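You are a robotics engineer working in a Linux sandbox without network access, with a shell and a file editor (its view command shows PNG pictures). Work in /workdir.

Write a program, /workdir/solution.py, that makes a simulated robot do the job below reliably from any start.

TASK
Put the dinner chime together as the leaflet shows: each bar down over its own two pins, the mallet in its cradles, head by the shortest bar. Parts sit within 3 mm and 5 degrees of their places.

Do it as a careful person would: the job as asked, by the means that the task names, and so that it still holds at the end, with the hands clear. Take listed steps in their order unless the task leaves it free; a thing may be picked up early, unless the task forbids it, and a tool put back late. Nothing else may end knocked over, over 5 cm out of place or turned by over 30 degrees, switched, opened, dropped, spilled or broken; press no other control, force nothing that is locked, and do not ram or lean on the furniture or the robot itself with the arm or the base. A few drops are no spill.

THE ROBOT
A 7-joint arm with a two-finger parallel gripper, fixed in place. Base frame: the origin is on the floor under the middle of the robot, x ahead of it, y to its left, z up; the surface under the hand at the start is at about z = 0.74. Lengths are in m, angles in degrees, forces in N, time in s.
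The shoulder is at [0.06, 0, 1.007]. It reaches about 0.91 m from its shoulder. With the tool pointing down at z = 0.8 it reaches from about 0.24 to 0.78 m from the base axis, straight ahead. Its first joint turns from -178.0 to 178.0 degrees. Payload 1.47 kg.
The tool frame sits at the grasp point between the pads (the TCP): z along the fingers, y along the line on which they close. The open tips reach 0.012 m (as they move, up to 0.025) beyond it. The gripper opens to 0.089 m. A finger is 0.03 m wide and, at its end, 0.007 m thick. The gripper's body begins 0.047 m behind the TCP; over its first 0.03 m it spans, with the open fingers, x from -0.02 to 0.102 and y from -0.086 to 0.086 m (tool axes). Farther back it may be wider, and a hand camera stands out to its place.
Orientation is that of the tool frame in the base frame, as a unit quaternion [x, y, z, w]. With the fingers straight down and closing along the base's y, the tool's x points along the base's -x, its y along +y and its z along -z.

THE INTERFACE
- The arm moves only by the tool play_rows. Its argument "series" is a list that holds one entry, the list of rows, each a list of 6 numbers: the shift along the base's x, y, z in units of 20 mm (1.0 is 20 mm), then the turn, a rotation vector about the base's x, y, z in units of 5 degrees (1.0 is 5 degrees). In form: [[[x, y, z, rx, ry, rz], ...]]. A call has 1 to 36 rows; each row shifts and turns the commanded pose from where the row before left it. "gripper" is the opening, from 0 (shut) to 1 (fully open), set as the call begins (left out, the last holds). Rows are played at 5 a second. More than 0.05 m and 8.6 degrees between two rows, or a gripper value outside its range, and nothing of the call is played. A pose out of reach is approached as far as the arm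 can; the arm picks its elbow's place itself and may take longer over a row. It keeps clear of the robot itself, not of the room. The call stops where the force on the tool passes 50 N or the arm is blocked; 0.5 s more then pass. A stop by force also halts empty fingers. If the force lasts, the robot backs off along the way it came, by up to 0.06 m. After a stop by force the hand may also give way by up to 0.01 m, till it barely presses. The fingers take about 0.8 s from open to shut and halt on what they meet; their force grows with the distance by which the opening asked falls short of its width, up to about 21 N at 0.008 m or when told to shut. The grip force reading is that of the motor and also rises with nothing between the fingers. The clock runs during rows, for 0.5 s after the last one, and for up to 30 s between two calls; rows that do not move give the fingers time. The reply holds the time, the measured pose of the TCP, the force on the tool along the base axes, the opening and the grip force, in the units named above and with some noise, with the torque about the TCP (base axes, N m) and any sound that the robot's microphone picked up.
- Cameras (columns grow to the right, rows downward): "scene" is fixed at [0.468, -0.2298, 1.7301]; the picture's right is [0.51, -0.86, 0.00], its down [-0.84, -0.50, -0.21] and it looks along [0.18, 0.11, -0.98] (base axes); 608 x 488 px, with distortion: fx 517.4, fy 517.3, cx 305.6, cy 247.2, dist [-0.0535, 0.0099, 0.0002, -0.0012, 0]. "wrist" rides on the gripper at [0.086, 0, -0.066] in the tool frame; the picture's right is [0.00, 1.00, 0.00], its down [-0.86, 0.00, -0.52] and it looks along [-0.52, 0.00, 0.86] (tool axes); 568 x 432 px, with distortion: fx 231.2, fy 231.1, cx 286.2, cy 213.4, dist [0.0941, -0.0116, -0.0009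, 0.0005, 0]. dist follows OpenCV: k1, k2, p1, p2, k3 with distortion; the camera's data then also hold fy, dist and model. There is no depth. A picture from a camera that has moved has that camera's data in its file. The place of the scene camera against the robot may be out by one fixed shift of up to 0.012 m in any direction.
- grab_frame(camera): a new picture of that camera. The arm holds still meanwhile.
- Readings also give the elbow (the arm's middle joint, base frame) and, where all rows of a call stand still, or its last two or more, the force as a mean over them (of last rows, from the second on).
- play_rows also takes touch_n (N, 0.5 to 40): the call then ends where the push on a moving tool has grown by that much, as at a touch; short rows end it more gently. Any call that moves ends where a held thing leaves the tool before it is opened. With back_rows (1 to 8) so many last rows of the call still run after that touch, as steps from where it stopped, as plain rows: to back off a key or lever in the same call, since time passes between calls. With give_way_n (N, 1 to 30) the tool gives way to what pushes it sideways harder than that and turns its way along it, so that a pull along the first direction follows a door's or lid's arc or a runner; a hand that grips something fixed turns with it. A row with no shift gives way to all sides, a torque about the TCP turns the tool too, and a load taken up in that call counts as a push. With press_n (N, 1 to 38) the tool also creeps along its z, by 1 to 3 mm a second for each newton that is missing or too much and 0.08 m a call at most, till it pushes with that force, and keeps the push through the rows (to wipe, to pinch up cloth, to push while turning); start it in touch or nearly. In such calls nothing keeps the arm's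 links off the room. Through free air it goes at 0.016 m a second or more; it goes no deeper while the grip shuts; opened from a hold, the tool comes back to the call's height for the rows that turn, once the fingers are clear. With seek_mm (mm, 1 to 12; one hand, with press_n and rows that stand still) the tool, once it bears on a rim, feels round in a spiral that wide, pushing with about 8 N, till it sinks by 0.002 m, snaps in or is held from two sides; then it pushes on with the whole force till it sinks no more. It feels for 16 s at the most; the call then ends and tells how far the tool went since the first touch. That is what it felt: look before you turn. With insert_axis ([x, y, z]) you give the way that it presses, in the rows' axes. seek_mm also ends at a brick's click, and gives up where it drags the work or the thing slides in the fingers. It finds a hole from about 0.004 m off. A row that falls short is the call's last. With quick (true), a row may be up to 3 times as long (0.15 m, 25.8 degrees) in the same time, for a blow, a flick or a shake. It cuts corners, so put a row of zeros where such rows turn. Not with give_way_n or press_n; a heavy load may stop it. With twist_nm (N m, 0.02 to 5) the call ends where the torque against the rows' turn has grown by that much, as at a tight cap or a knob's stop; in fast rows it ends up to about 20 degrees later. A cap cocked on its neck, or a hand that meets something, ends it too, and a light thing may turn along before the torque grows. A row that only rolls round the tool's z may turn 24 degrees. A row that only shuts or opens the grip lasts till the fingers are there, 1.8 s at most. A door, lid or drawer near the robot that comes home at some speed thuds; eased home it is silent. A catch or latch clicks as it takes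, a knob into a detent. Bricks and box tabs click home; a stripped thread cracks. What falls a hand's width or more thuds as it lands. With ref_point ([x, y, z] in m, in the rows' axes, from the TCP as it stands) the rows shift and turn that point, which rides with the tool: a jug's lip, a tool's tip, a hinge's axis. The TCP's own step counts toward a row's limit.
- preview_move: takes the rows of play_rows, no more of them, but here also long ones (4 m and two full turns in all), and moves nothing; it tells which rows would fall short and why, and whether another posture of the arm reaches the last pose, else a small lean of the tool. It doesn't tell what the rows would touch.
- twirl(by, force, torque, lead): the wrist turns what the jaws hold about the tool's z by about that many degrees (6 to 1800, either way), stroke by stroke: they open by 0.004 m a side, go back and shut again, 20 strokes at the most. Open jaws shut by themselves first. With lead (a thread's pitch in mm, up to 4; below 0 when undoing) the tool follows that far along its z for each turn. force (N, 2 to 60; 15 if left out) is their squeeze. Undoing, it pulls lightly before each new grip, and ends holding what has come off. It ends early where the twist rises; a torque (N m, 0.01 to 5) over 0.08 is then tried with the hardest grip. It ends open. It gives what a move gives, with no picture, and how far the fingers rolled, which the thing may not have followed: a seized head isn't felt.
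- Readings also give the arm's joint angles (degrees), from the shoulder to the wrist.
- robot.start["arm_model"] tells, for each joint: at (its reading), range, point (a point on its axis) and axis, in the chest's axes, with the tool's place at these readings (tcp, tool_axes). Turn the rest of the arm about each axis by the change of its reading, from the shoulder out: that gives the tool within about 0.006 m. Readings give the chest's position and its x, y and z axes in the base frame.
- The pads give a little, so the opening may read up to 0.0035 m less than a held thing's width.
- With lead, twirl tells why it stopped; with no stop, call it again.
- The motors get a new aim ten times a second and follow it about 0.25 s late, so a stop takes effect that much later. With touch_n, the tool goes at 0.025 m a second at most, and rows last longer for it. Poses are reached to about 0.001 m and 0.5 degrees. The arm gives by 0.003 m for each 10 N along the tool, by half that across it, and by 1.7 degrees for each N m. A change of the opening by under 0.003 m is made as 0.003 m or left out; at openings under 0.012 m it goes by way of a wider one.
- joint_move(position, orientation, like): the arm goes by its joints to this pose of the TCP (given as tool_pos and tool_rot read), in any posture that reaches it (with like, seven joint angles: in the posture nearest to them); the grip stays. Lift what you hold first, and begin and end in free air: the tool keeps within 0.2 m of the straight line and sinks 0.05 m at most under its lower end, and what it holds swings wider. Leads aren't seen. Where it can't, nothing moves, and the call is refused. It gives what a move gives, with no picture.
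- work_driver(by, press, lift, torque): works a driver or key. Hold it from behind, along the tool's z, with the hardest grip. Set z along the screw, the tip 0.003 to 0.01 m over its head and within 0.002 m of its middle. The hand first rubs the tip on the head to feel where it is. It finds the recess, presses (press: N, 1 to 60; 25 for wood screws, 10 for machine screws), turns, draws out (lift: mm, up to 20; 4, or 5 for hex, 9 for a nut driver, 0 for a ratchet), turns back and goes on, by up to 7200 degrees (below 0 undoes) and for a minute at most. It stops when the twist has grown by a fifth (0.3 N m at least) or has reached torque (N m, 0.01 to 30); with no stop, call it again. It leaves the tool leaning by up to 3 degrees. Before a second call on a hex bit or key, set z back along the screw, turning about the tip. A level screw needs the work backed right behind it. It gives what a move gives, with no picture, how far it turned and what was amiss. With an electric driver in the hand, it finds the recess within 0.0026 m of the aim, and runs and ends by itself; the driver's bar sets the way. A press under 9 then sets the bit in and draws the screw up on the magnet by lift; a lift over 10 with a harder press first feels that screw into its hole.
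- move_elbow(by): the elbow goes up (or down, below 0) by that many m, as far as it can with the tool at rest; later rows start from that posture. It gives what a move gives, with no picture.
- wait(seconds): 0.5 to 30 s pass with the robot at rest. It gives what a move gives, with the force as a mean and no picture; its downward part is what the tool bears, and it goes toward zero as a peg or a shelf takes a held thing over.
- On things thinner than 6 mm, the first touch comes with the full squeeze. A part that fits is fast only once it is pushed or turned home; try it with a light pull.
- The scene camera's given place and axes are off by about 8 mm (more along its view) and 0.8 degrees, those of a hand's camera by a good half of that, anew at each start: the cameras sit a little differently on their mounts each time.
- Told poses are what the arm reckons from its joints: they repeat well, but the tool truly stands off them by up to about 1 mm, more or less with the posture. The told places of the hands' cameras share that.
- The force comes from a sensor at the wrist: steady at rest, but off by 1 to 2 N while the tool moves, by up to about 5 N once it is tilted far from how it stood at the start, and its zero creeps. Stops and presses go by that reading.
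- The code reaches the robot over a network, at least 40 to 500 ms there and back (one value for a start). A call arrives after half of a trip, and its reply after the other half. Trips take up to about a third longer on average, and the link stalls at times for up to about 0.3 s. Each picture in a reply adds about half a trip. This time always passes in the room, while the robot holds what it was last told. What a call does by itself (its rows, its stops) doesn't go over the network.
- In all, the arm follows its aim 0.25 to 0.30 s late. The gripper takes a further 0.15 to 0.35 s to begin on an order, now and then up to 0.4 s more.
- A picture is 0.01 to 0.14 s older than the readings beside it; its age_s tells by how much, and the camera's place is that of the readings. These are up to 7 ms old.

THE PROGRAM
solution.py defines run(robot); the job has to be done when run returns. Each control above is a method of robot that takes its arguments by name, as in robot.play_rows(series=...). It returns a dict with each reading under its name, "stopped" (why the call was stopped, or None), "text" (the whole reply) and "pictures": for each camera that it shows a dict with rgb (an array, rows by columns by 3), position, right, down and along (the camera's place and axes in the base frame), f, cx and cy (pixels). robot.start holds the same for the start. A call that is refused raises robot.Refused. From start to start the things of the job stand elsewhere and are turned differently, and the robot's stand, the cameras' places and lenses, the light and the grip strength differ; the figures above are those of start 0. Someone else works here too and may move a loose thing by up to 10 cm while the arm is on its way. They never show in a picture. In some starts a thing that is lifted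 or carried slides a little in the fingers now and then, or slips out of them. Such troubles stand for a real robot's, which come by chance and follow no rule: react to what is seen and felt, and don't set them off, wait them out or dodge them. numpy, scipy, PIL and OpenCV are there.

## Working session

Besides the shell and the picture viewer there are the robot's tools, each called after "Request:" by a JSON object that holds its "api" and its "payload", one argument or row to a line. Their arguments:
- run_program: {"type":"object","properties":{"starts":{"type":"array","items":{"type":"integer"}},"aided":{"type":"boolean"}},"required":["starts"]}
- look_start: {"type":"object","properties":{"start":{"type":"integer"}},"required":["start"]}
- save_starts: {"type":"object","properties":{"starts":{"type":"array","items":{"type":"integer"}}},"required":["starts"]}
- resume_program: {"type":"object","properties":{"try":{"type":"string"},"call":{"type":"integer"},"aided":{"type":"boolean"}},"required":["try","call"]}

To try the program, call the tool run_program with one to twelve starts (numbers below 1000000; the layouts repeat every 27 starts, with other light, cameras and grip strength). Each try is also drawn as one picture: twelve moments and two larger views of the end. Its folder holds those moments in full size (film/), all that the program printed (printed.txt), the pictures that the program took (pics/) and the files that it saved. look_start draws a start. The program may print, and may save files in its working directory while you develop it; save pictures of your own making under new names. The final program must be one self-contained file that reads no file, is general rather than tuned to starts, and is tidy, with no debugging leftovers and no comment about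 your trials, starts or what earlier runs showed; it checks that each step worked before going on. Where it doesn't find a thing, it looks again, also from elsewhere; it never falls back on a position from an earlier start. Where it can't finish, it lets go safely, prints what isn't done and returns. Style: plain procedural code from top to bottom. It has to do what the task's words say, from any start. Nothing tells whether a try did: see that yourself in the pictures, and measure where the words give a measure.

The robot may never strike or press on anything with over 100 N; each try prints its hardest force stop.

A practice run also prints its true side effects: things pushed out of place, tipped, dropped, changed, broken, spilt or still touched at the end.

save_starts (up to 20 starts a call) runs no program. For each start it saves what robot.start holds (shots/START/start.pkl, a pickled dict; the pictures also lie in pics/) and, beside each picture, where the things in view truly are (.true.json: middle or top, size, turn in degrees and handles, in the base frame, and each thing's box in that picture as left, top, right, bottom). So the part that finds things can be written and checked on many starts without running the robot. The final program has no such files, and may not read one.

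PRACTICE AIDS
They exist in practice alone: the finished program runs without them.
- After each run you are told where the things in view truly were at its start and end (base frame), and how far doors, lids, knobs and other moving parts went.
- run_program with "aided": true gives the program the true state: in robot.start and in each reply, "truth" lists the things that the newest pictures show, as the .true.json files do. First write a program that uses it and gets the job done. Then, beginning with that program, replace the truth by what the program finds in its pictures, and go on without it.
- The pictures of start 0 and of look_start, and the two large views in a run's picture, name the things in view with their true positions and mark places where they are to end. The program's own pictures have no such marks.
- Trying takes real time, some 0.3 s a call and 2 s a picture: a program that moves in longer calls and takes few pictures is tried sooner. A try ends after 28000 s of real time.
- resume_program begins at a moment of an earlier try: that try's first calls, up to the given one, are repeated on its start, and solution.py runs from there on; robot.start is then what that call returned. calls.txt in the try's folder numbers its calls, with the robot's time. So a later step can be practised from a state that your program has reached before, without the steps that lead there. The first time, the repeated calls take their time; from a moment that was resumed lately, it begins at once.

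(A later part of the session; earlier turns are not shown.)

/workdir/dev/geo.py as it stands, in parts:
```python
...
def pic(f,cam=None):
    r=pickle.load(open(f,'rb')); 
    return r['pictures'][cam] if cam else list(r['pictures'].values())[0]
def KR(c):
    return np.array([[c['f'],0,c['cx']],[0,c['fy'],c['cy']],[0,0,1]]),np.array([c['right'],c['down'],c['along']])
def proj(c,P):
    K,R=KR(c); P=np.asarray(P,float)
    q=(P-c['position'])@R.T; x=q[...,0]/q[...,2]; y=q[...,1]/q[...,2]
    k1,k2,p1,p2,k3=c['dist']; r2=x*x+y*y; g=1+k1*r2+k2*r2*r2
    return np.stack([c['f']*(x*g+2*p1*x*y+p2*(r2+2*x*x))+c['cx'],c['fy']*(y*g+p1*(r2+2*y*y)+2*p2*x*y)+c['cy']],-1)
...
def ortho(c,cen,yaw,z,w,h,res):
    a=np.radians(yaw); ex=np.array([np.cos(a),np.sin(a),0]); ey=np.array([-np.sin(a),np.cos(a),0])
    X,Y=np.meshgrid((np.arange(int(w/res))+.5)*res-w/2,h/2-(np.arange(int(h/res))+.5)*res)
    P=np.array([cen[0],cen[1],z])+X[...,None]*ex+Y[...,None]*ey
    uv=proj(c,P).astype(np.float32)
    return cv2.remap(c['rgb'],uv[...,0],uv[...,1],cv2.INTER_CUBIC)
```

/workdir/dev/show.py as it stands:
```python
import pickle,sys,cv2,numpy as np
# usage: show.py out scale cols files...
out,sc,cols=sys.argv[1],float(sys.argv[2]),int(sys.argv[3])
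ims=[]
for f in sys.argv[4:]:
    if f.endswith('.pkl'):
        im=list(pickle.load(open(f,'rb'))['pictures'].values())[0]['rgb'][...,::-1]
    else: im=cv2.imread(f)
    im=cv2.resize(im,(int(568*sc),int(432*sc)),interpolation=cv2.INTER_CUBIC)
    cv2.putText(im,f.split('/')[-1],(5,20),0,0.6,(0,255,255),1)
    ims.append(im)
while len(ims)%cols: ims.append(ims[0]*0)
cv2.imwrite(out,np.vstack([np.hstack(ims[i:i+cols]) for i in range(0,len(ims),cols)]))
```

```bash
cd /workdir/runs/005_start23; python3 - <<'E'
import re
for l in open('printed.txt'):
    if l.startswith('    [('):
        print('      ',[x for x in eval(l) if 'longest' in x[0] or 'mallet' in x[0]])
    elif l.startswith('     ['): pass
    else: print(re.sub(r'stopped in row.*got','TOUCH',l.rstrip())[:210])
E
python3 ../../dev/show.py /workdir/dev/a.png 0.85 4 look0.pkl look1.pkl pre2.pkl cl50.pkl cl0.pkl held2.pkl held5.pkl re0.pkl re3.pkl m0.pkl m2.pkl m4.pkl m5.pkl m6.pkl m8.pkl m9.pkl
```

```text
go  [ 0.55 -0.35  0.92][ 0. 30.  0.] t 6.1 err [ 0.8 -0.6  0.2] [ 0.14 -0.27 -0.08] None F [0.23, 0.05, -0.19] T [-0.03, 0.03, -0.01] op 0.0888 0.1 J [-1.0, 20.5, -42.6, 112.0, 54.9, 40.6, -78.3]
go  [ 0.62 -0.45  0.87][-30.  35.   0.] t 8.2 err [0.3 0.  0.3] [0.   0.19 0.09] None F [0.37, -0.17, -0.28] T [-0.06, -0.01, -0.03] op 0.0888 0.1 J [-5.9, 45.3, -41.0, 91.7, 68.0, 28.8, -54.1]
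       [('longest chime bar', [0.751, -0.476, 0.756], -57.0, 0), ('chime mallet', [0.406, -0.326, 0.75], -106.0, 9)]
go  [ 0.66 -0.49  0.84][-30.  40.   0.] t 10.1 err [ 0.2 -0.6  0.2] [-0.11 -0.18  0.  ] None F [0.61, -0.07, -0.21] T [-0.09, -0.05, -0.05] op 0.0888 0.0 J [-14.8, 56.1, -34.5, 77.0, 74.7, 25.6, -58.1]
       [('longest chime bar', [0.751, -0.476, 0.756], -57.0, 0), ('chime mallet', [0.406, -0.326, 0.75], -106.0, 9)]
go  [ 0.6824 -0.5092  0.8164][10. 45.  0.] t 12.7 err [ 0.5 -0.4  1.1] [-0.01 -0.1  -0.07] None F [0.39, 0.72, 0.28] T [-0.08, 0.09, -0.04] op 0.0759 0.1 J [-39.0, 71.5, -21.8, 43.7, 72.3, 57.1, -89.5]
       [('longest chime bar', [0.751, -0.476, 0.756], -57.0, 0), ('chime mallet', [0.406, -0.326, 0.75], -106.0, 9)]
go  [ 0.6874 -0.5142  0.7764][10. 45.  0.] t 15.7 err [ 0.2 -0.1  1.2] [-0.01 -0.1  -0.07] None F [0.53, 0.58, 0.19] T [-0.08, 0.08, -0.05] op 0.0759 0.0 J [-41.4, 80.6, -20.8, 32.8, 71.6, 56.4, -87.4]
       [('longest chime bar', [0.751, -0.476, 0.756], -57.0, 0), ('chime mallet', [0.406, -0.326, 0.75], -106.0, 9)]
grip 0.060 t 18.2 err [0.1 0.  0.9] [-0.01 -0.1  -0.07] None F [0.3, 0.5, -0.11] T [-0.06, 0.02, -0.04] op 0.0599 0.1 J [-41.4, 80.6, -20.8, 32.9, 71.6, 56.4, -87.5]
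       [('longest chime bar', [0.751, -0.476, 0.756], -57.0, 0), ('chime mallet', [0.406, -0.326, 0.75], -106.0, 9)]
grip 0.050 t 20.4 err [0.1 0.  0.9] [-0.01 -0.1  -0.07] None F [0.2, 0.53, -0.18] T [-0.08, 0.02, -0.05] op 0.0501 0.0 J [-41.4, 80.6, -20.8, 32.9, 71.6, 56.4, -87.5]
       [('longest chime bar', [0.751, -0.476, 0.756], -57.0, 0), ('chime mallet', [0.406, -0.326, 0.75], -106.0, 9)]
grip 0.042 t 22.6 err [0.1 0.  0.9] [-0.01 -0.1  -0.07] None F [0.21, 0.47, -0.16] T [-0.06, 0.0, -0.03] op 0.042 0.6 J [-41.4, 80.6, -20.8, 32.9, 71.6, 56.4, -87.5]
       [('longest chime bar', [0.751, -0.476, 0.756], -57.0, 0), ('chime mallet', [0.406, -0.326, 0.75], -106.0, 9)]
grip 0.036 t 25.4 err [0.2 0.2 0.4] [ 0.07 -0.2   0.08] None F [0.01, 0.64, -0.02] T [-0.08, -0.04, -0.06] op 0.0364 0.1 J [-41.5, 80.8, -20.7, 32.5, 71.5, 56.6, -87.4]
       [('longest chime bar', [0.76, -0.491, 0.756], -72.0, 0), ('chime mallet', [0.406, -0.326, 0.75], -106.0, 9)]
grip 0.000 t 27.6 err [-0.1 -0.2  0.7] [ 0.07 -0.2   0.08] None F [0.12, 0.59, 0.12] T [-0.01, -0.02, 0.03] op 0.0319 27.6 J [-41.7, 80.9, -20.7, 32.3, 71.5, 56.7, -87.4]
       [('longest chime bar', [0.763, -0.501, 0.757], -80.0, 0), ('chime mallet', [0.406, -0.326, 0.75], -106.0, 9)]
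go  [ 0.6874 -0.5142  0.7864][10. 45.  0.] t 30.3 err [ 0.6 -0.2  0.3] [0.05 0.01 0.08] None F [-0.12, 0.66, -1.37] T [-0.1, 0.09, -0.05] op 0.0319 28.6 J [-41.4, 79.6, -20.9, 33.2, 71.0, 57.1, -86.8]
       [('longest chime bar', [0.764, -0.501, 0.766], -80.0, 0), ('chime mallet', [0.406, -0.326, 0.75], -106.0, 9)]
go  [ 0.6774 -0.5042  0.8264][10. 45.  0.] t 32.7 err [ 0.5 -0.3  0.6] [0.05 0.01 0.08] None F [0.29, 0.62, -1.19] T [-0.08, 0.14, -0.02] op 0.0319 28.0 J [-36.8, 68.2, -24.9, 48.7, 75.2, 58.0, -91.3]
       [('longest chime bar', [0.754, -0.491, 0.806], -80.0, 0), ('chime mallet', [0.406, -0.326, 0.75], -106.0, 9)]
go  [ 0.6374 -0.4942  0.8764][10. 45.  0.] t 35.3 err [ 0.7 -0.2  0.2] [0.05 0.01 0.08] None F [-0.12, 0.38, -1.43] T [-0.07, 0.07, -0.03] op 0.0319 27.6 J [-34.4, 54.0, -25.8, 66.4, 74.2, 58.9, -96.4]
       [('longest chime bar', [0.713, -0.481, 0.856], -80.0, 0), ('chime mallet', [0.406, -0.326, 0.75], -106.0, 9)]
go  [ 0.3853 -0.4826  0.8244][-30.  45.   0.] t 38.2 err [-0.2 -0.3  0.2] [ 0.07  0.08 -0.08] None F [-0.29, 0.73, -1.53] T [-0.05, 0.1, -0.09] op 0.0319 28.1 J [-29.3, 25.0, -30.4, 122.3, 107.2, 29.3, -120.4]
       [('longest chime bar', [0.452, -0.521, 0.804], -120.0, 0), ('chime mallet', [0.406, -0.326, 0.75], -106.0, 9)]
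go  [ 0.3853 -0.4826  0.7794][-30.  45.   0.] t 40.0 err [ 0.1 -0.2  0.9] [ 0.06  0.04 -0.11] None F [0.14, 0.31, -1.87] T [-0.02, 0.05, -0.05] op 0.0319 27.9 J [-30.6, 31.8, -29.6, 120.6, 115.5, 32.6, -127.3]
       [('longest chime bar', [0.452, -0.522, 0.759], -120.0, 0), ('chime mallet', [0.406, -0.326, 0.75], -106.0, 9)]
go  [ 0.3853 -0.4826  0.7624][-30.  45.   0.] t 42.7 err [ 0.2 -0.2  5.7] [ 0.06  0.04 -0.11] TOUCH F [-0.1, 1.0, 0.1] T [-0.06, 0.04, -0.09] op 0.0319 28.1 J [-30.8, 33.7, -29.4, 120.1, 117.6, 33.5, -129.0]
       [('longest chime bar', [0.452, -0.521, 0.747], -120.0, 0), ('chime mallet', [0.406, -0.326, 0.75], -106.0, 9)]
grip 0.050 t 45.4 err [0. 0. 0.] [-0. -0. -0.] None F [-0.03, 0.8, -0.18] T [-0.08, -0.02, -0.07] op 0.0504 0.1 J [-30.8, 33.7, -29.4, 120.1, 117.6, 33.5, -129.0]
       [('longest chime bar', [0.452, -0.521, 0.744], -120.0, 0), ('chime mallet', [0.406, -0.326, 0.75], -106.0, 9)]
go  [ 0.3855 -0.4828  0.8481][-30.  25.   0.] t 47.4 err [-0.1 -0.1  0. ] [0.08 0.01 0.23] None F [-0.3, 0.33, -0.07] T [-0.01, -0.03, -0.01] op 0.0504 0.0 J [-20.0, 25.2, -39.7, 117.6, 57.4, 30.9, -71.6]
       [('longest chime bar', [0.452, -0.521, 0.744], -120.0, 0), ('chime mallet', [0.406, -0.326, 0.75], -106.0, 9)]
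go  [ 0.4487 -0.5191  0.8095][-30.  25.   0.] t 49.4 err [ 0.2  0.2 -0.5] [0.08 0.01 0.23] None F [0.16, -0.21, -0.17] T [-0.01, -0.02, -0.01] op 0.0445 0.1 J [-25.1, 39.9, -33.8, 101.8, 61.4, 32.8, -68.4]
       [('longest chime bar', [0.452, -0.521, 0.744], -120.0, 0), ('chime mallet', [0.406, -0.326, 0.75], -106.0, 9)]
go  [ 0.4487 -0.5191  0.7655][-30.  25.   0.] t 55.2 err [ 0.5 -0.2  2.4] [0.08 0.01 0.23] TOUCH F [-0.4, 0.5, 0.8] T [-0.05, -0.02, -0.01] op 0.0445 0.1 J [-27.0, 44.7, -31.0, 100.4, 67.2, 30.4, -73.2]
       [('longest chime bar', [0.452, -0.521, 0.744], -120.0, 0), ('chime mallet', [0.406, -0.326, 0.75], -106.0, 9)]
go  [ 0.4492 -0.5193  0.7699][-29.8  25.    0.1] t 56.8 err [ 0.   0.3 -0.2] [ 0. -0. -0.] None F [-0.36, 0.0, -0.26] T [0.0, -0.08, 0.01] op 0.0445 0.0 J [-26.9, 44.5, -31.1, 100.5, 67.0, 30.5, -73.0]
grip 0.000 t 59.2 err [ 0.   0.2 -0.2] [ 0. -0. -0.] None F [-0.38, 0.12, -0.23] T [-0.12, -0.14, -0.03] op 0.0319 27.6 J [-26.9, 44.4, -31.1, 100.5, 67.1, 30.4, -73.1]
       [('longest chime bar', [0.452, -0.521, 0.745], -120.0, 0), ('chime mallet', [0.406, -0.326, 0.75], -106.0, 9)]
go  [ 0.4492 -0.5193  0.8199][-29.8  25.    0.1] t 61.0 err [-0.3 -0.1 -0.1] [ 0. -0. -0.] None F [-0.03, 0.13, -1.45] T [0.02, -0.03, 0.01] op 0.0319 27.9 J [-24.1, 39.0, -35.2, 101.9, 60.4, 33.9, -67.3]
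       [('longest chime bar', [0.452, -0.521, 0.795], -120.0, 0), ('chime mallet', [0.406, -0.326, 0.75], -106.0, 9)]
go  [ 0.4492 -0.5193  0.7649][-29.8  25.    0.1] t 67.5 err [ 0.2 -0.5  4.9] [ 0. -0. -0.] TOUCH F [0.3, -0.1, -0.1] T [-0.08, -0.1, 0.01] op 0.0319 27.8 J [-27.7, 44.2, -30.1, 100.5, 66.3, 29.9, -72.8]
grip 0.050 t 70.0 err [-0.1  0.   0. ] [ 0. -0. -0.] None F [-0.06, 0.24, -0.01] T [-0.01, 0.01, -0.01] op 0.0504 0.1 J [-27.7, 44.2, -30.1, 100.5, 66.3, 29.9, -72.8]
go  [ 0.4494 -0.5198  0.8698][-29.8  25.    0.1] t 71.7 err [-0.1  0.6 -0.3] [ 0. -0. -0.] None F [-0.28, 0.14, -0.14] T [0.01, -0.02, 0.0] op 0.0504 0.0 J [-22.3, 33.8, -38.1, 102.0, 53.2, 37.2, -61.5]
go  [ 0.401  -0.3435  0.8905][-106.   25.    0.] t 75.1 err [-0.4  0.2  0.1] [-0.16 -0.05  0.28] None F [-0.28, -0.04, -0.04] T [0.04, 0.03, -0.03] op 0.0403 0.1 J [45.9, 48.6, -88.9, 129.9, 38.6, 43.5, 40.9]
       [('longest chime bar', [0.452, -0.521, 0.744], -120.0, 0), ('chime mallet', [0.406, -0.326, 0.75], -106.0, 9)]
go  [ 0.401  -0.3435  0.8105][-106.   25.    0.] t 76.9 err [-0.4  0.7 -0.3] [-0.16 -0.05  0.28] None F [0.56, -0.4, -0.86] T [-0.01, 0.05, -0.03] op 0.0403 0.0 J [37.7, 50.9, -74.2, 131.6, 47.0, 33.2, 39.2]
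       [('longest chime bar', [0.452, -0.521, 0.744], -120.0, 0), ('chime mallet', [0.406, -0.326, 0.75], -106.0, 9)]
go  [ 0.401  -0.3435  0.7705][-106.   25.    0.] t 80.5 err [0.1 0.2 0.6] [-0.16 -0.05  0.28] None F [-0.25, -0.13, -0.29] T [-0.02, -0.04, 0.02] op 0.0403 0.1 J [32.5, 52.5, -66.3, 130.8, 51.1, 28.3, 38.2]
       [('longest chime bar', [0.452, -0.521, 0.744], -120.0, 0), ('chime mallet', [0.406, -0.326, 0.75], -106.0, 9)]
grip 0.000 t 83.6 err [-0.1  0.3  0.5] [-0.18 -0.15 -0.19] None F [-0.14, -0.33, -0.18] T [0.07, -0.03, 0.0] op 0.0101 28.1 J [32.6, 52.8, -66.4, 130.7, 51.1, 28.6, 38.8]
       [('longest chime bar', [0.452, -0.521, 0.744], -120.0, 0), ('chime mallet', [0.406, -0.327, 0.75], -106.0, 8)]
go  [ 0.401  -0.3435  0.8905][-106.   25.    0.] t 86.1 err [-0.7  0.3  0.6] [-0.15  0.04 -0.07] None F [-0.3, 0.06, 0.04] T [0.01, -0.04, 0.0] op 0.0101 28.1 J [45.9, 49.2, -89.0, 129.6, 38.9, 44.2, 40.9]
       [('longest chime bar', [0.452, -0.521, 0.744], -120.0, 0), ('chime mallet', [0.405, -0.327, 0.87], -106.0, 8)]
go  [ 0.5567 -0.2291  0.8773][-91.  22.   0.] t 88.5 err [-0.1  0.7  0.5] [ 0.06 -0.27  0.06] None F [0.72, -0.32, -0.62] T [0.08, 0.06, -0.04] op 0.0101 27.8 J [48.7, 51.6, -78.5, 113.4, 39.8, 50.3, 46.0]
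       [('longest chime bar', [0.452, -0.521, 0.744], -120.0, 0), ('chime mallet', [0.557, -0.21, 0.858], -91.0, 7)]
go  [ 0.5567 -0.2291  0.8393][-91.  22.   0.] t 90.2 err [-0.5  0.3  0.2] [ 0.08 -0.28 -0.02] None F [0.02, -0.54, -0.85] T [0.12, -0.02, -0.01] op 0.0101 28.2 J [46.2, 53.3, -73.5, 114.7, 42.6, 45.9, 45.7]
       [('longest chime bar', [0.452, -0.521, 0.744], -120.0, 0), ('chime mallet', [0.557, -0.21, 0.82], -91.0, 7)]
go  [ 0.5567 -0.2291  0.8093][-91.  22.   0.] t 93.6 err [ 0.2  0.7 11. ] [ 0.08 -0.41  0.17] TOUCH F [1.0, 0.2, -0.8] T [0.01, -0.04, 0.02] op 0.0101 27.6 J [44.8, 54.3, -70.8, 114.9, 44.1, 43.7, 45.5]
       [('longest chime bar', [0.452, -0.521, 0.744], -120.0, 0), ('chime mallet', [0.557, -0.21, 0.8], -91.0, 7)]
grip 0.030 t 96.5 err [-0.9  0.  -0.1] [ 0. -0.  0.] None F [0.66, -0.33, -0.24] T [0.06, 0.02, -0.02] op 0.03 0.1 J [45.0, 54.3, -70.9, 115.2, 44.1, 43.5, 45.4]
       [('longest chime bar', [0.452, -0.521, 0.744], -120.0, 0), ('chime mallet', [0.557, -0.21, 0.8], -91.0, 7)]
go  [ 0.5569 -0.2284  0.8803][-90.8  21.9   0.4] t 98.3 err [-0.4 -0.2 -0. ] [ 0. -0.  0.] None F [-0.25, -0.08, -0.17] T [0.04, -0.02, -0.02] op 0.03 0.1 J [48.6, 50.4, -78.2, 113.5, 38.3, 49.8, 46.7]
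       [('longest chime bar', [0.452, -0.521, 0.744], -120.0, 0), ('chime mallet', [0.557, -0.21, 0.8], -91.0, 7)]
```

View /workdir/dev/a.png

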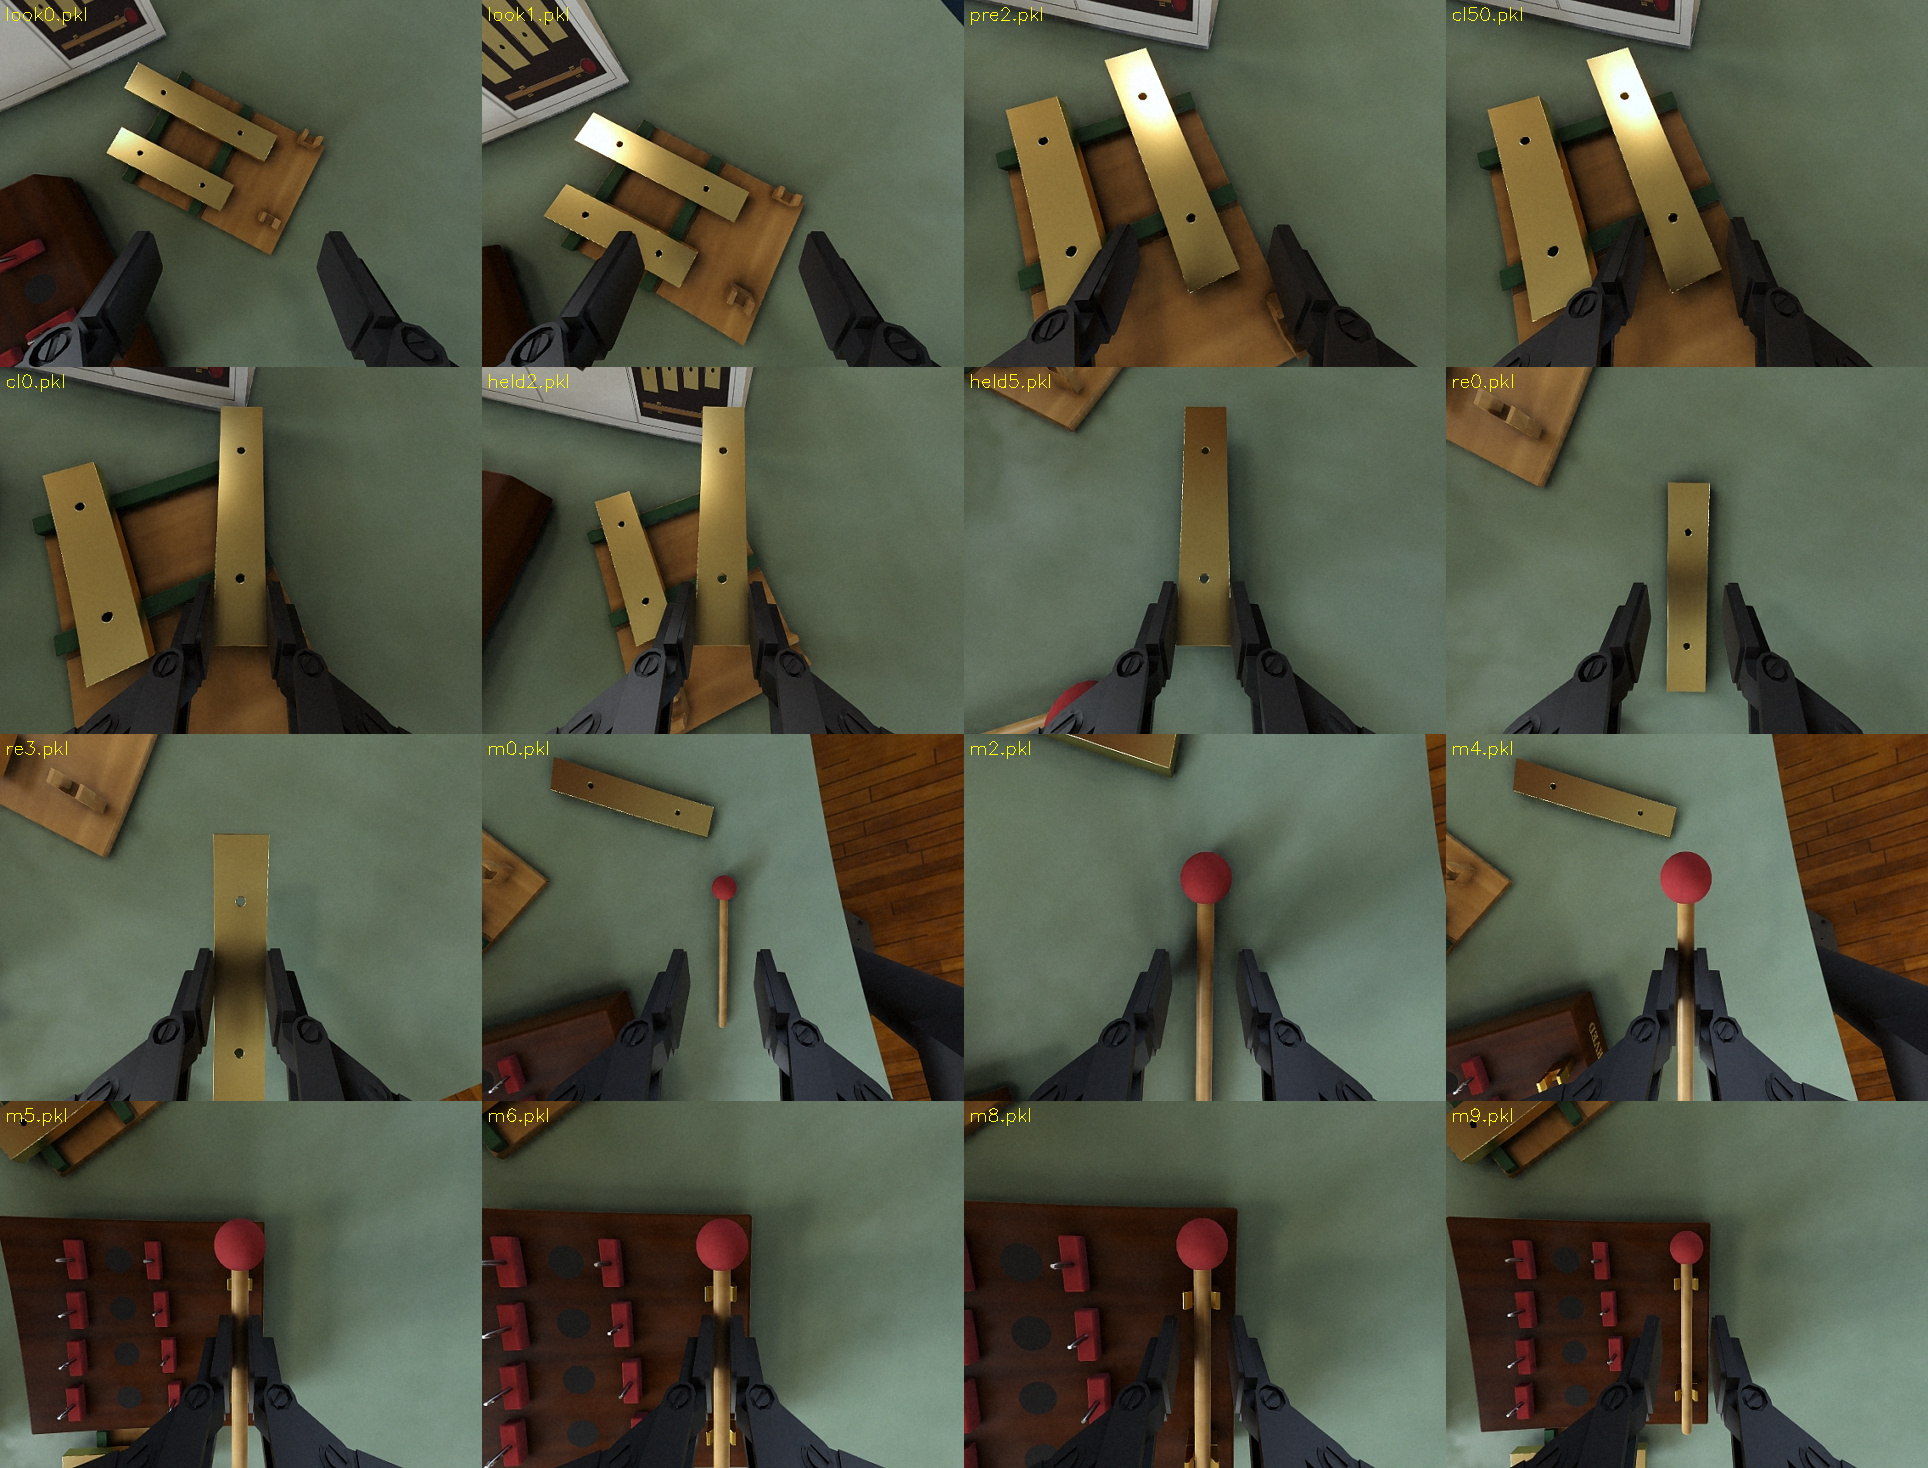

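```bash
cd /workdir/dev; cat > fitgeo.py <<'E'
from geo import *
from scipy.optimize import least_squares
from scipy.ndimage import map_coordinates, gaussian_filter1d
def corr(c,m):
    R=np.array([c['right'],c['down'],c['along']]); U,_,V=np.linalg.svd(R); R=U@V
    d=dict(c); d['position']=c['position']+m[:3]@R; R=Rot.from_rotvec(m[3:6]).as_matrix()@R
    d['right'],d['down'],d['along']=R; return d
names=['W','D','top','fw','fd','ftop','pitch','v0','k','disc','ztab']
g0=np.array([0.21,0.23,0.784,0.034,0.012,0.79,0.046,0.02,0.276,0.012,0.])
Ls=np.array([0.17,0.152,0.135,0.12])
def model(g):
    W,D,top,fw,fd,ftop,pitch,v0,k,disc,_=g
    P=[];N=[];Z=[];K=[]
    def rect(cx,cy,w,h,z1,z0,kind,nw,nh):
        for s in (-1,1):
            for t in np.linspace(-.42,.42,nw): P.append([cx+t*w,cy+s*h/2,z1]);N.append([0,s,0]);Z.append(z0);K.append(kind)
            for t in np.linspace(-.42,.42,nh)*(1 if nh>3 else .6): P.append([cx+s*w/2,cy+t*h,z1]);N.append([s,0,0]);Z.append(z0);K.append(kind)
    rect(0,0,W,D,top,0.74,0,24,24)
    for i in range(4):
        u=(i-1.5)*pitch
        for s in (-1,1): rect(u,v0+s*k*Ls[i],fw,fd,ftop,top,1,6,2)
        for a in np.arange(12)*np.pi/6: P.append([u+disc*np.cos(a),v0+disc*np.sin(a),top]);N.append([np.cos(a),np.sin(a),0]);Z.append(top);K.append(2)
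    return np.array(P),np.array(N),np.array(Z),np.array(K)
WT=np.array([[.5,-1,0],[1,-1,0],[-1,1,0]])
def world(g,b,side=None,cam=None):
    P,N,Z,K=model(g); R=Rot.from_euler('z',b[2]).as_matrix(); P=P@R.T+[b[0],b[1],0]; N=N@R.T
    if side is None: side=((cam['position']-P)*N).sum(1)>0
    P[side,2]=Z[side]; return P,N,K,side
def measure(c,P,N,K,reach):
    uv=proj(c,P); T=np.cross([0,0,1],N); t=proj(c,P+1e-4*T)-uv; t/=np.linalg.norm(t,axis=1)[:,None]
    n=np.c_[t[:,1],-t[:,0]]; n*=np.sign(((proj(c,P+1e-4*N)-uv)*n).sum(1))[:,None]
    s=np.arange(-reach-2,reach+2.01,.25); prof=0
    im=c['rgb'].astype(np.float32)
    for o in (-1,0,1):
        q=(uv[:,None]+n[:,None]*s[None,:,None]+o*t[:,None]).astype(np.float32)
        prof=prof+cv2.remap(im,q[...,0],q[...,1],cv2.INTER_CUBIC)/3
    f=(prof*WT[K][:,None]).sum(2); gr=-gaussian_filter1d(f,3,axis=1,order=1)*4
    i=gr[:,8:-8].argmax(1)+8; r=np.arange(len(i)); a,b,cc=gr[r,i-1],gr[r,i],gr[r,i+1]
    off=s[i]+.25*np.clip(.5*(a-cc)/np.minimum(a-2*b+cc,-1e-6),-1,1)
    ok=(b>np.array([6,10,2.5])[K])&(b>=a)&(b>=cc)&(uv[:,0]>6)&(uv[:,0]<562)&(uv[:,1]>6)&(uv[:,1]<400)
    ok&=~((uv[:,1]>250)&(abs(uv[:,0]-286)>85-(uv[:,1]-250)*0.0)&(abs(uv[:,0]-286)<125+(uv[:,1]-250)*1.3))
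    return uv+n*off[:,None],n,ok,b
import sys
views=[pic(f'/workdir/runs/004_start0/cal{k}.pkl') for k in range(7)]+[pic(f'/workdir/runs/003_start0/b{k}.pkl') for k in (1,2,3,6)]
nv=len(views)
x=np.r_[g0,0.637,-0.178,np.radians(-91),np.zeros(6),np.zeros(6*nv)]
sig=np.r_[[.002,.002,.003,.002,.002,.003,1e-6,.002,.01,.003,1e-6],[.01,.01,.1],[.005]*3,[.01]*3,([.0005]*3+[.001]*3)*nv]
x0=x.copy()
def cams(x): return [corr(v,x[14:20]+x[20+6*i:26+6*i]) for i,v in enumerate(views)]
for reach in (12,8,4,3,2):
    M=[]
    for c in cams(x):
        P,N,K,side=world(x[:11],x[11:14],cam=c); tg,n,ok,b=measure(c,P,N,K,reach)
        ok&=~(side&(K<2)); M.append((tg,n,ok,side,K))
    def res(y,full=False):
        x=x0+y*sig; out=[]
        P,N,K,_=world(x[:11],x[11:14],side=np.zeros(len(M[0][3]),bool))
        for c,(tg,n,ok,side,K) in zip(cams(x),M):
            r=((proj(c,P[ok])-tg[ok])*n[ok]).sum(1); out.append(r)
        if full: return out
        r=np.concatenate(out); s=reach/8
        return np.r_[np.sign(r)*s*np.sqrt(np.log1p((r/s)**2))/0.5,y]
    so=least_squares(res,(x-x0)/sig,max_nfev=15); x=x0+so.x*sig
    R=res(so.x,True)
    print(reach,[(len(r),round(np.median(abs(r)),2)) for r in R])
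print(dict(zip(names,np.round(x[:11],5)))); print(x[11:13],np.degrees(x[13])); print(x[14:17]*1000,np.degrees(x[17:20]))
print(np.round(x[20:].reshape(-1,6)*[1000,1000,1000,57.3,57.3,57.3],2))
for k in range(3): 
    r=np.concatenate([rr[m[4][m[2]]==k] for rr,m in zip(R,M)]); print(k,len(r),np.median(r),np.median(abs(r)))
pickle.dump(x,open('geo0.pkl','wb'))
E
time python3 fitgeo.py
```

```text
12 [(192, np.float64(0.25)), (173, np.float64(0.15)), (193, np.float64(0.11)), (173, np.float64(0.14)), (177, np.float64(0.27)), (186, np.float64(0.12)), (182, np.float64(0.24)), (195, np.float64(0.18)), (149, np.float64(0.17)), (100, np.float64(0.22)), (125, np.float64(0.32))]
8 [(193, np.float64(0.22)), (182, np.float64(0.13)), (199, np.float64(0.11)), (180, np.float64(0.15)), (183, np.float64(0.27)), (193, np.float64(0.11)), (191, np.float64(0.22)), (201, np.float64(0.16)), (151, np.float64(0.16)), (124, np.float64(0.2)), (129, np.float64(0.19))]
4 [(190, np.float64(0.21)), (180, np.float64(0.12)), (193, np.float64(0.11)), (179, np.float64(0.14)), (181, np.float64(0.19)), (190, np.float64(0.12)), (188, np.float64(0.22)), (200, np.float64(0.15)), (151, np.float64(0.14)), (124, np.float64(0.18)), (123, np.float64(0.16))]
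3 [(190, np.float64(0.19)), (180, np.float64(0.13)), (193, np.float64(0.12)), (179, np.float64(0.15)), (180, np.float64(0.17)), (188, np.float64(0.12)), (188, np.float64(0.2)), (200, np.float64(0.13)), (150, np.float64(0.13)), (123, np.float64(0.18)), (122, np.float64(0.17))]
2 [(189, np.float64(0.16)), (180, np.float64(0.12)), (193, np.float64(0.12)), (178, np.float64(0.14)), (176, np.float64(0.15)), (188, np.float64(0.11)), (188, np.float64(0.18)), (200, np.float64(0.13)), (150, np.float64(0.13)), (123, np.float64(0.18)), (122, np.float64(0.16))]
{'W': np.float64(0.20688), 'D': np.float64(0.2269), 'top': np.float64(0.78328), 'fw': np.float64(0.03392), 'fd': np.float64(0.01183), 'ftop': np.float64(0.78986), 'pitch': np.float64(0.046), 'v0': np.float64(0.0202), 'k': np.float64(0.27593), 'disc': np.float64(0.01191), 'ztab': np.float64(0.0)}
[ 0.6370233 -0.1779005] -91.4260056477589
[ 1.90073448  0.91607651 -3.34788434] [0.22612655 0.15858001 0.00989711]
[[ 0.09 -0.17  0.15  0.02  0.03 -0.01]
 [ 0.02  0.07 -0.11  0.02 -0.04 -0.  ]
 [ 0.03 -0.03  0.24  0.02  0.01 -0.  ]
 [-0.03 -0.03 -0.24 -0.01  0.01  0.  ]
 [-0.09  0.12 -0.03  0.03  0.    0.03]
 [-0.01  0.08  0.04 -0.03  0.01 -0.01]
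 [ 0.02 -0.15  0.31 -0.02  0.02  0.02]
 [ 0.14  0.07  0.74  0.03 -0.01 -0.02]
 [-0.14 -0.14 -0.26 -0.   -0.   -0.01]
 [ 0.11  0.14 -0.46 -0.03 -0.01 -0.  ]
 [-0.12  0.06 -0.42 -0.02 -0.01 -0.  ]]
0 759 0.011649099176639081 0.13236956096861327
1 620 -0.01980374471104536 0.11682951844821593
2 508 0.01591783916281335 0.18634526621375203
real	0m8.120s
user	0m14.741s
sys	0m0.112s
```

```bash
cd /workdir/dev; sed -i "s/W,D,top,fw,fd,ftop,pitch,v0,k,disc,_=g/W,D,top,fw,fd,ftop,pitch,v0,k,disc,dz=g/; s/rect(0,0,W,D,top,0.74/rect(0,0,W,D,top+dz,0.74/; s/.01,.003,1e-6\]/.01,.003,.003]/; s/for reach in (12,8,4,3,2)/for reach in (12,8,4,3,2,2,2)/" fitgeo.py
cat >> fitgeo.py <<'E'
C=cams(x); b=x[11:14]; R=Rot.from_euler('z',b[2]).as_matrix()
C+= [corr(pic(f'/workdir/runs/003_start0/b{k}.pkl'),x[14:20]) for k in (4,5)]
rows=[]
for z in (0.784,0.795,0.805):
    ims=[]
    for ci,u in ((0,0.05),(3,0.05),(8,0.05),(8,-0.055),(12,-0.055),(6,-0.055)):
        cen=np.r_[b[:2],0]+R@[u,-0.093,0]
        im=np.clip(ortho(C[ci],cen,np.degrees(b[2]),z,0.04,0.04,0.000125)*1.6,0,255).astype(np.uint8)
        for t in range(0,320,40): im[t,::4]=(0,255,255); im[::4,t]=(0,255,255)
        im[160,::2]=255; im[::2,160]=255
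        ims.append(im)
    rows.append(np.hstack(ims))
cv2.imwrite('a.png',np.vstack(rows)[...,::-1])
E
python3 fitgeo.py | tail -18 | head -4
```

```text
2 [(188, np.float64(0.09)), (180, np.float64(0.11)), (193, np.float64(0.08)), (178, np.float64(0.12)), (178, np.float64(0.1)), (188, np.float64(0.09)), (189, np.float64(0.11)), (201, np.float64(0.09)), (150, np.float64(0.1)), (123, np.float64(0.12)), (125, np.float64(0.13))]
{'W': np.float64(0.20882), 'D': np.float64(0.22883), 'top': np.float64(0.78329), 'fw': np.float64(0.03414), 'fd': np.float64(0.01206), 'ftop': np.float64(0.78931), 'pitch': np.float64(0.046), 'v0': np.float64(0.02008), 'k': np.float64(0.27589), 'disc': np.float64(0.0119), 'ztab': np.float64(-0.00173)}
[ 0.63719725 -0.17793036] -91.2626878686764
[ 1.74753854  1.38585771 -3.19357533] [0.05457178 0.11183208 0.15600107]
```

View /workdir/dev/a.png

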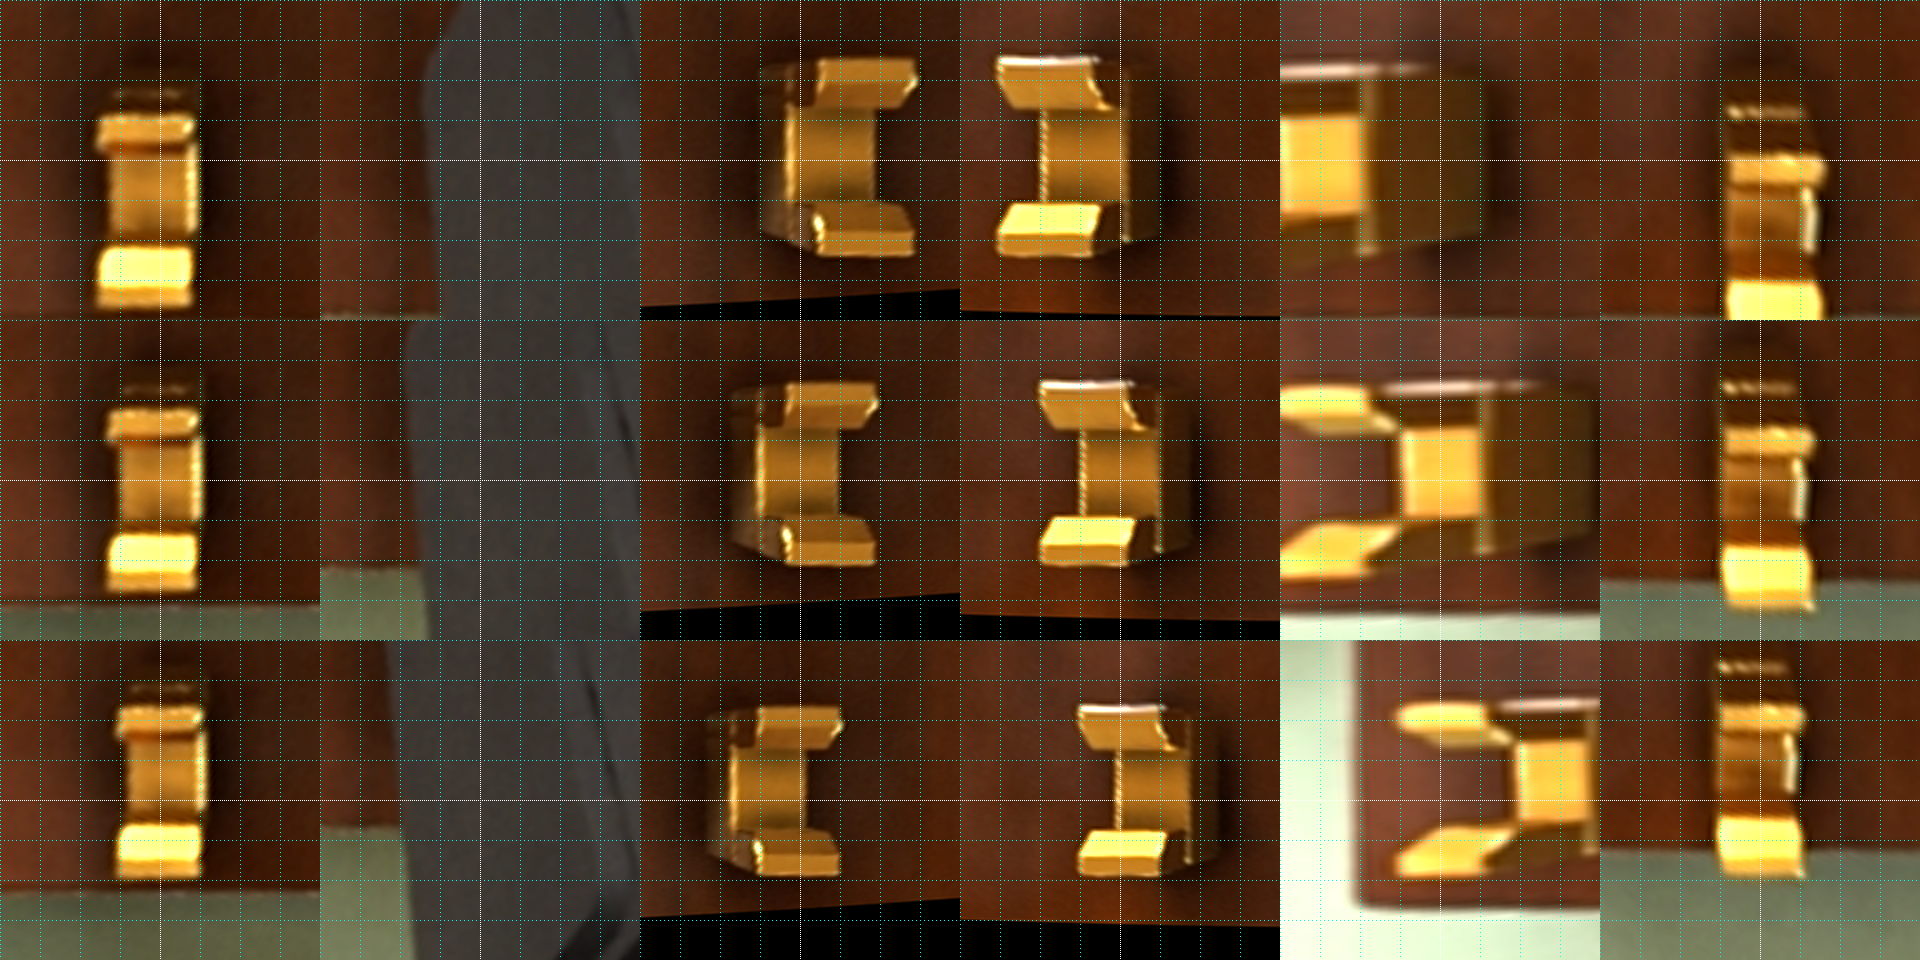

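```bash
cd /workdir/dev; cat > t3.py <<'E'
from geo import *
outs=[]
for f,box in (('/workdir/runs/003_start0/leaf3.pkl',(222,178,305,262)),('/workdir/runs/003_start0/b1.pkl',None),('/workdir/runs/005_start23/look1.pkl',None)):
    c=pic(f); K,R=KR(c)
    # rectify on a plane leaning like the leaflet
    x0,y0=(0.8755,-0.133) if 'start0' in f else (0.8615,-0.278)
    lean=np.radians(33); ya=np.radians(-91); u=np.array([np.cos(ya),np.sin(ya),0]); v=np.array([-u[1],u[0],0]); up=v*np.sin(lean)+np.array([0,0,np.cos(lean)])
    X,Y=np.meshgrid(np.arange(0.09,0.22,0.0002),np.arange(0.14,-0.01,-0.0002))
    P=np.array([x0,y0,0.74])+X[...,None]*u+Y[...,None]*up
    uv=proj(c,P).astype(np.float32); im=cv2.remap(c['rgb'],uv[...,0],uv[...,1],cv2.INTER_CUBIC)
    g=cv2.GaussianBlur(im[...,2],(0,0),2); m=(g<0.5*(np.percentile(g,80)+np.percentile(g,10))+8).astype(np.uint8)
    m=cv2.morphologyEx(m,cv2.MORPH_OPEN,np.ones((15,15)))
    cs,_=cv2.findContours(m,cv2.RETR_EXTERNAL,cv2.CHAIN_APPROX_NONE); ct=max(cs,key=cv2.contourArea)
    outs.append(im)
    if 'leaf3' in f:
        p=ct[:,0].astype(float); q=cv2.approxPolyDP(cv2.convexHull(ct),25,True)[:,0].astype(float); print(q)
        L=[]
        for a,b in zip(q,np.roll(q,-1,0)):
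            d=(b-a)/np.linalg.norm(b-a); t=(p-a)@d; n=(p-a)@[d[1],-d[0]]; s=(abs(n)<10)&(t>30)&(t<np.linalg.norm(b-a)-30)
            vx,vy,x,y=cv2.fitLine(p[s].astype(np.float32),cv2.DIST_HUBER,0,.01,.01).ravel(); L.append(np.cross([x,y,1],[x+vx,y+vy,1]))
        q=np.array([np.cross(L[i-1],L[i]) for i in range(4)]); q=q[:,:2]/q[:,2:]
        q=q[np.argsort(np.arctan2(*(q-q.mean(0)).T[::-1]))]
        H=cv2.getPerspectiveTransform(q.astype(np.float32),np.float32([[40,40],[880,40],[880,960],[40,960]]))
        w=cv2.warpPerspective(im,H,(920,1000),flags=cv2.INTER_CUBIC)
        row=w[40+460+368-8:40+460+368+8].mean(0)
        for k in list(range(-104,-88))+list(range(60,100,1)): print(k,row[460+4*k].round(),end='; ')
        w=np.clip(w*1.6,0,255).astype(np.uint8)
        for k in (-95,-69,-55,-23,0,23,50,69,95): w[::3,460+4*k]=(0,255,255)
        for k in (20,-92): w[500-4*k,::3]=(0,255,255)
        W=w
cv2.imwrite('a.png',np.hstack([W,cv2.resize(outs[2],(866,1000))])[...,::-1])
E
python3 t3.py
```

```text
[[533. 111.]
 [527. 615.]
 [ 77. 613.]
 [ 79. 112.]]
-104 [90. 78. 68.]; -103 [69. 57. 48.]; -102 [51. 39. 31.]; -101 [41. 29. 21.]; -100 [37. 24. 16.]; -99 [36. 23. 14.]; -98 [41. 26. 17.]; -97 [49. 34. 24.]; -96 [61. 44. 32.]; -95 [71. 53. 39.]; -94 [80. 60. 44.]; -93 [88. 67. 50.]; -92 [95. 72. 52.]; -91 [97. 72. 53.]; -90 [98. 72. 51.]; -89 [100.  73.  51.]; 60 [104.  74.  50.]; 61 [103.  74.  51.]; 62 [101.  72.  50.]; 63 [100.  70.  50.]; 64 [98. 68. 48.]; 65 [93. 62. 45.]; 66 [87. 54. 40.]; 67 [80. 47. 34.]; 68 [75. 40. 29.]; 69 [72. 34. 25.]; 70 [72. 32. 24.]; 71 [73. 31. 25.]; 72 [75. 30. 25.]; 73 [77. 29. 25.]; 74 [80. 28. 26.]; 75 [82. 28. 26.]; 76 [85. 27. 26.]; 77 [86. 27. 26.]; 78 [87. 27. 26.]; 79 [88. 27. 26.]; 80 [89. 26. 25.]; 81 [89. 26. 25.]; 82 [89.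 26. 25.]; 83 [89. 26. 25.]; 84 [89. 27. 25.]; 85 [89. 28. 26.]; 86 [89. 28. 27.]; 87 [88. 29. 28.]; 88 [87. 29. 28.]; 89 [86. 30. 29.]; 90 [84. 31. 30.]; 91 [81. 32. 30.]; 92 [76. 31. 29.]; 93 [70. 30. 28.]; 94 [64. 29. 27.]; 95 [56. 27. 24.]; 96 [49. 25. 22.]; 97 [45. 24. 20.]; 98 [41. 23. 18.]; 99 [36. 21. 15.]; 
```

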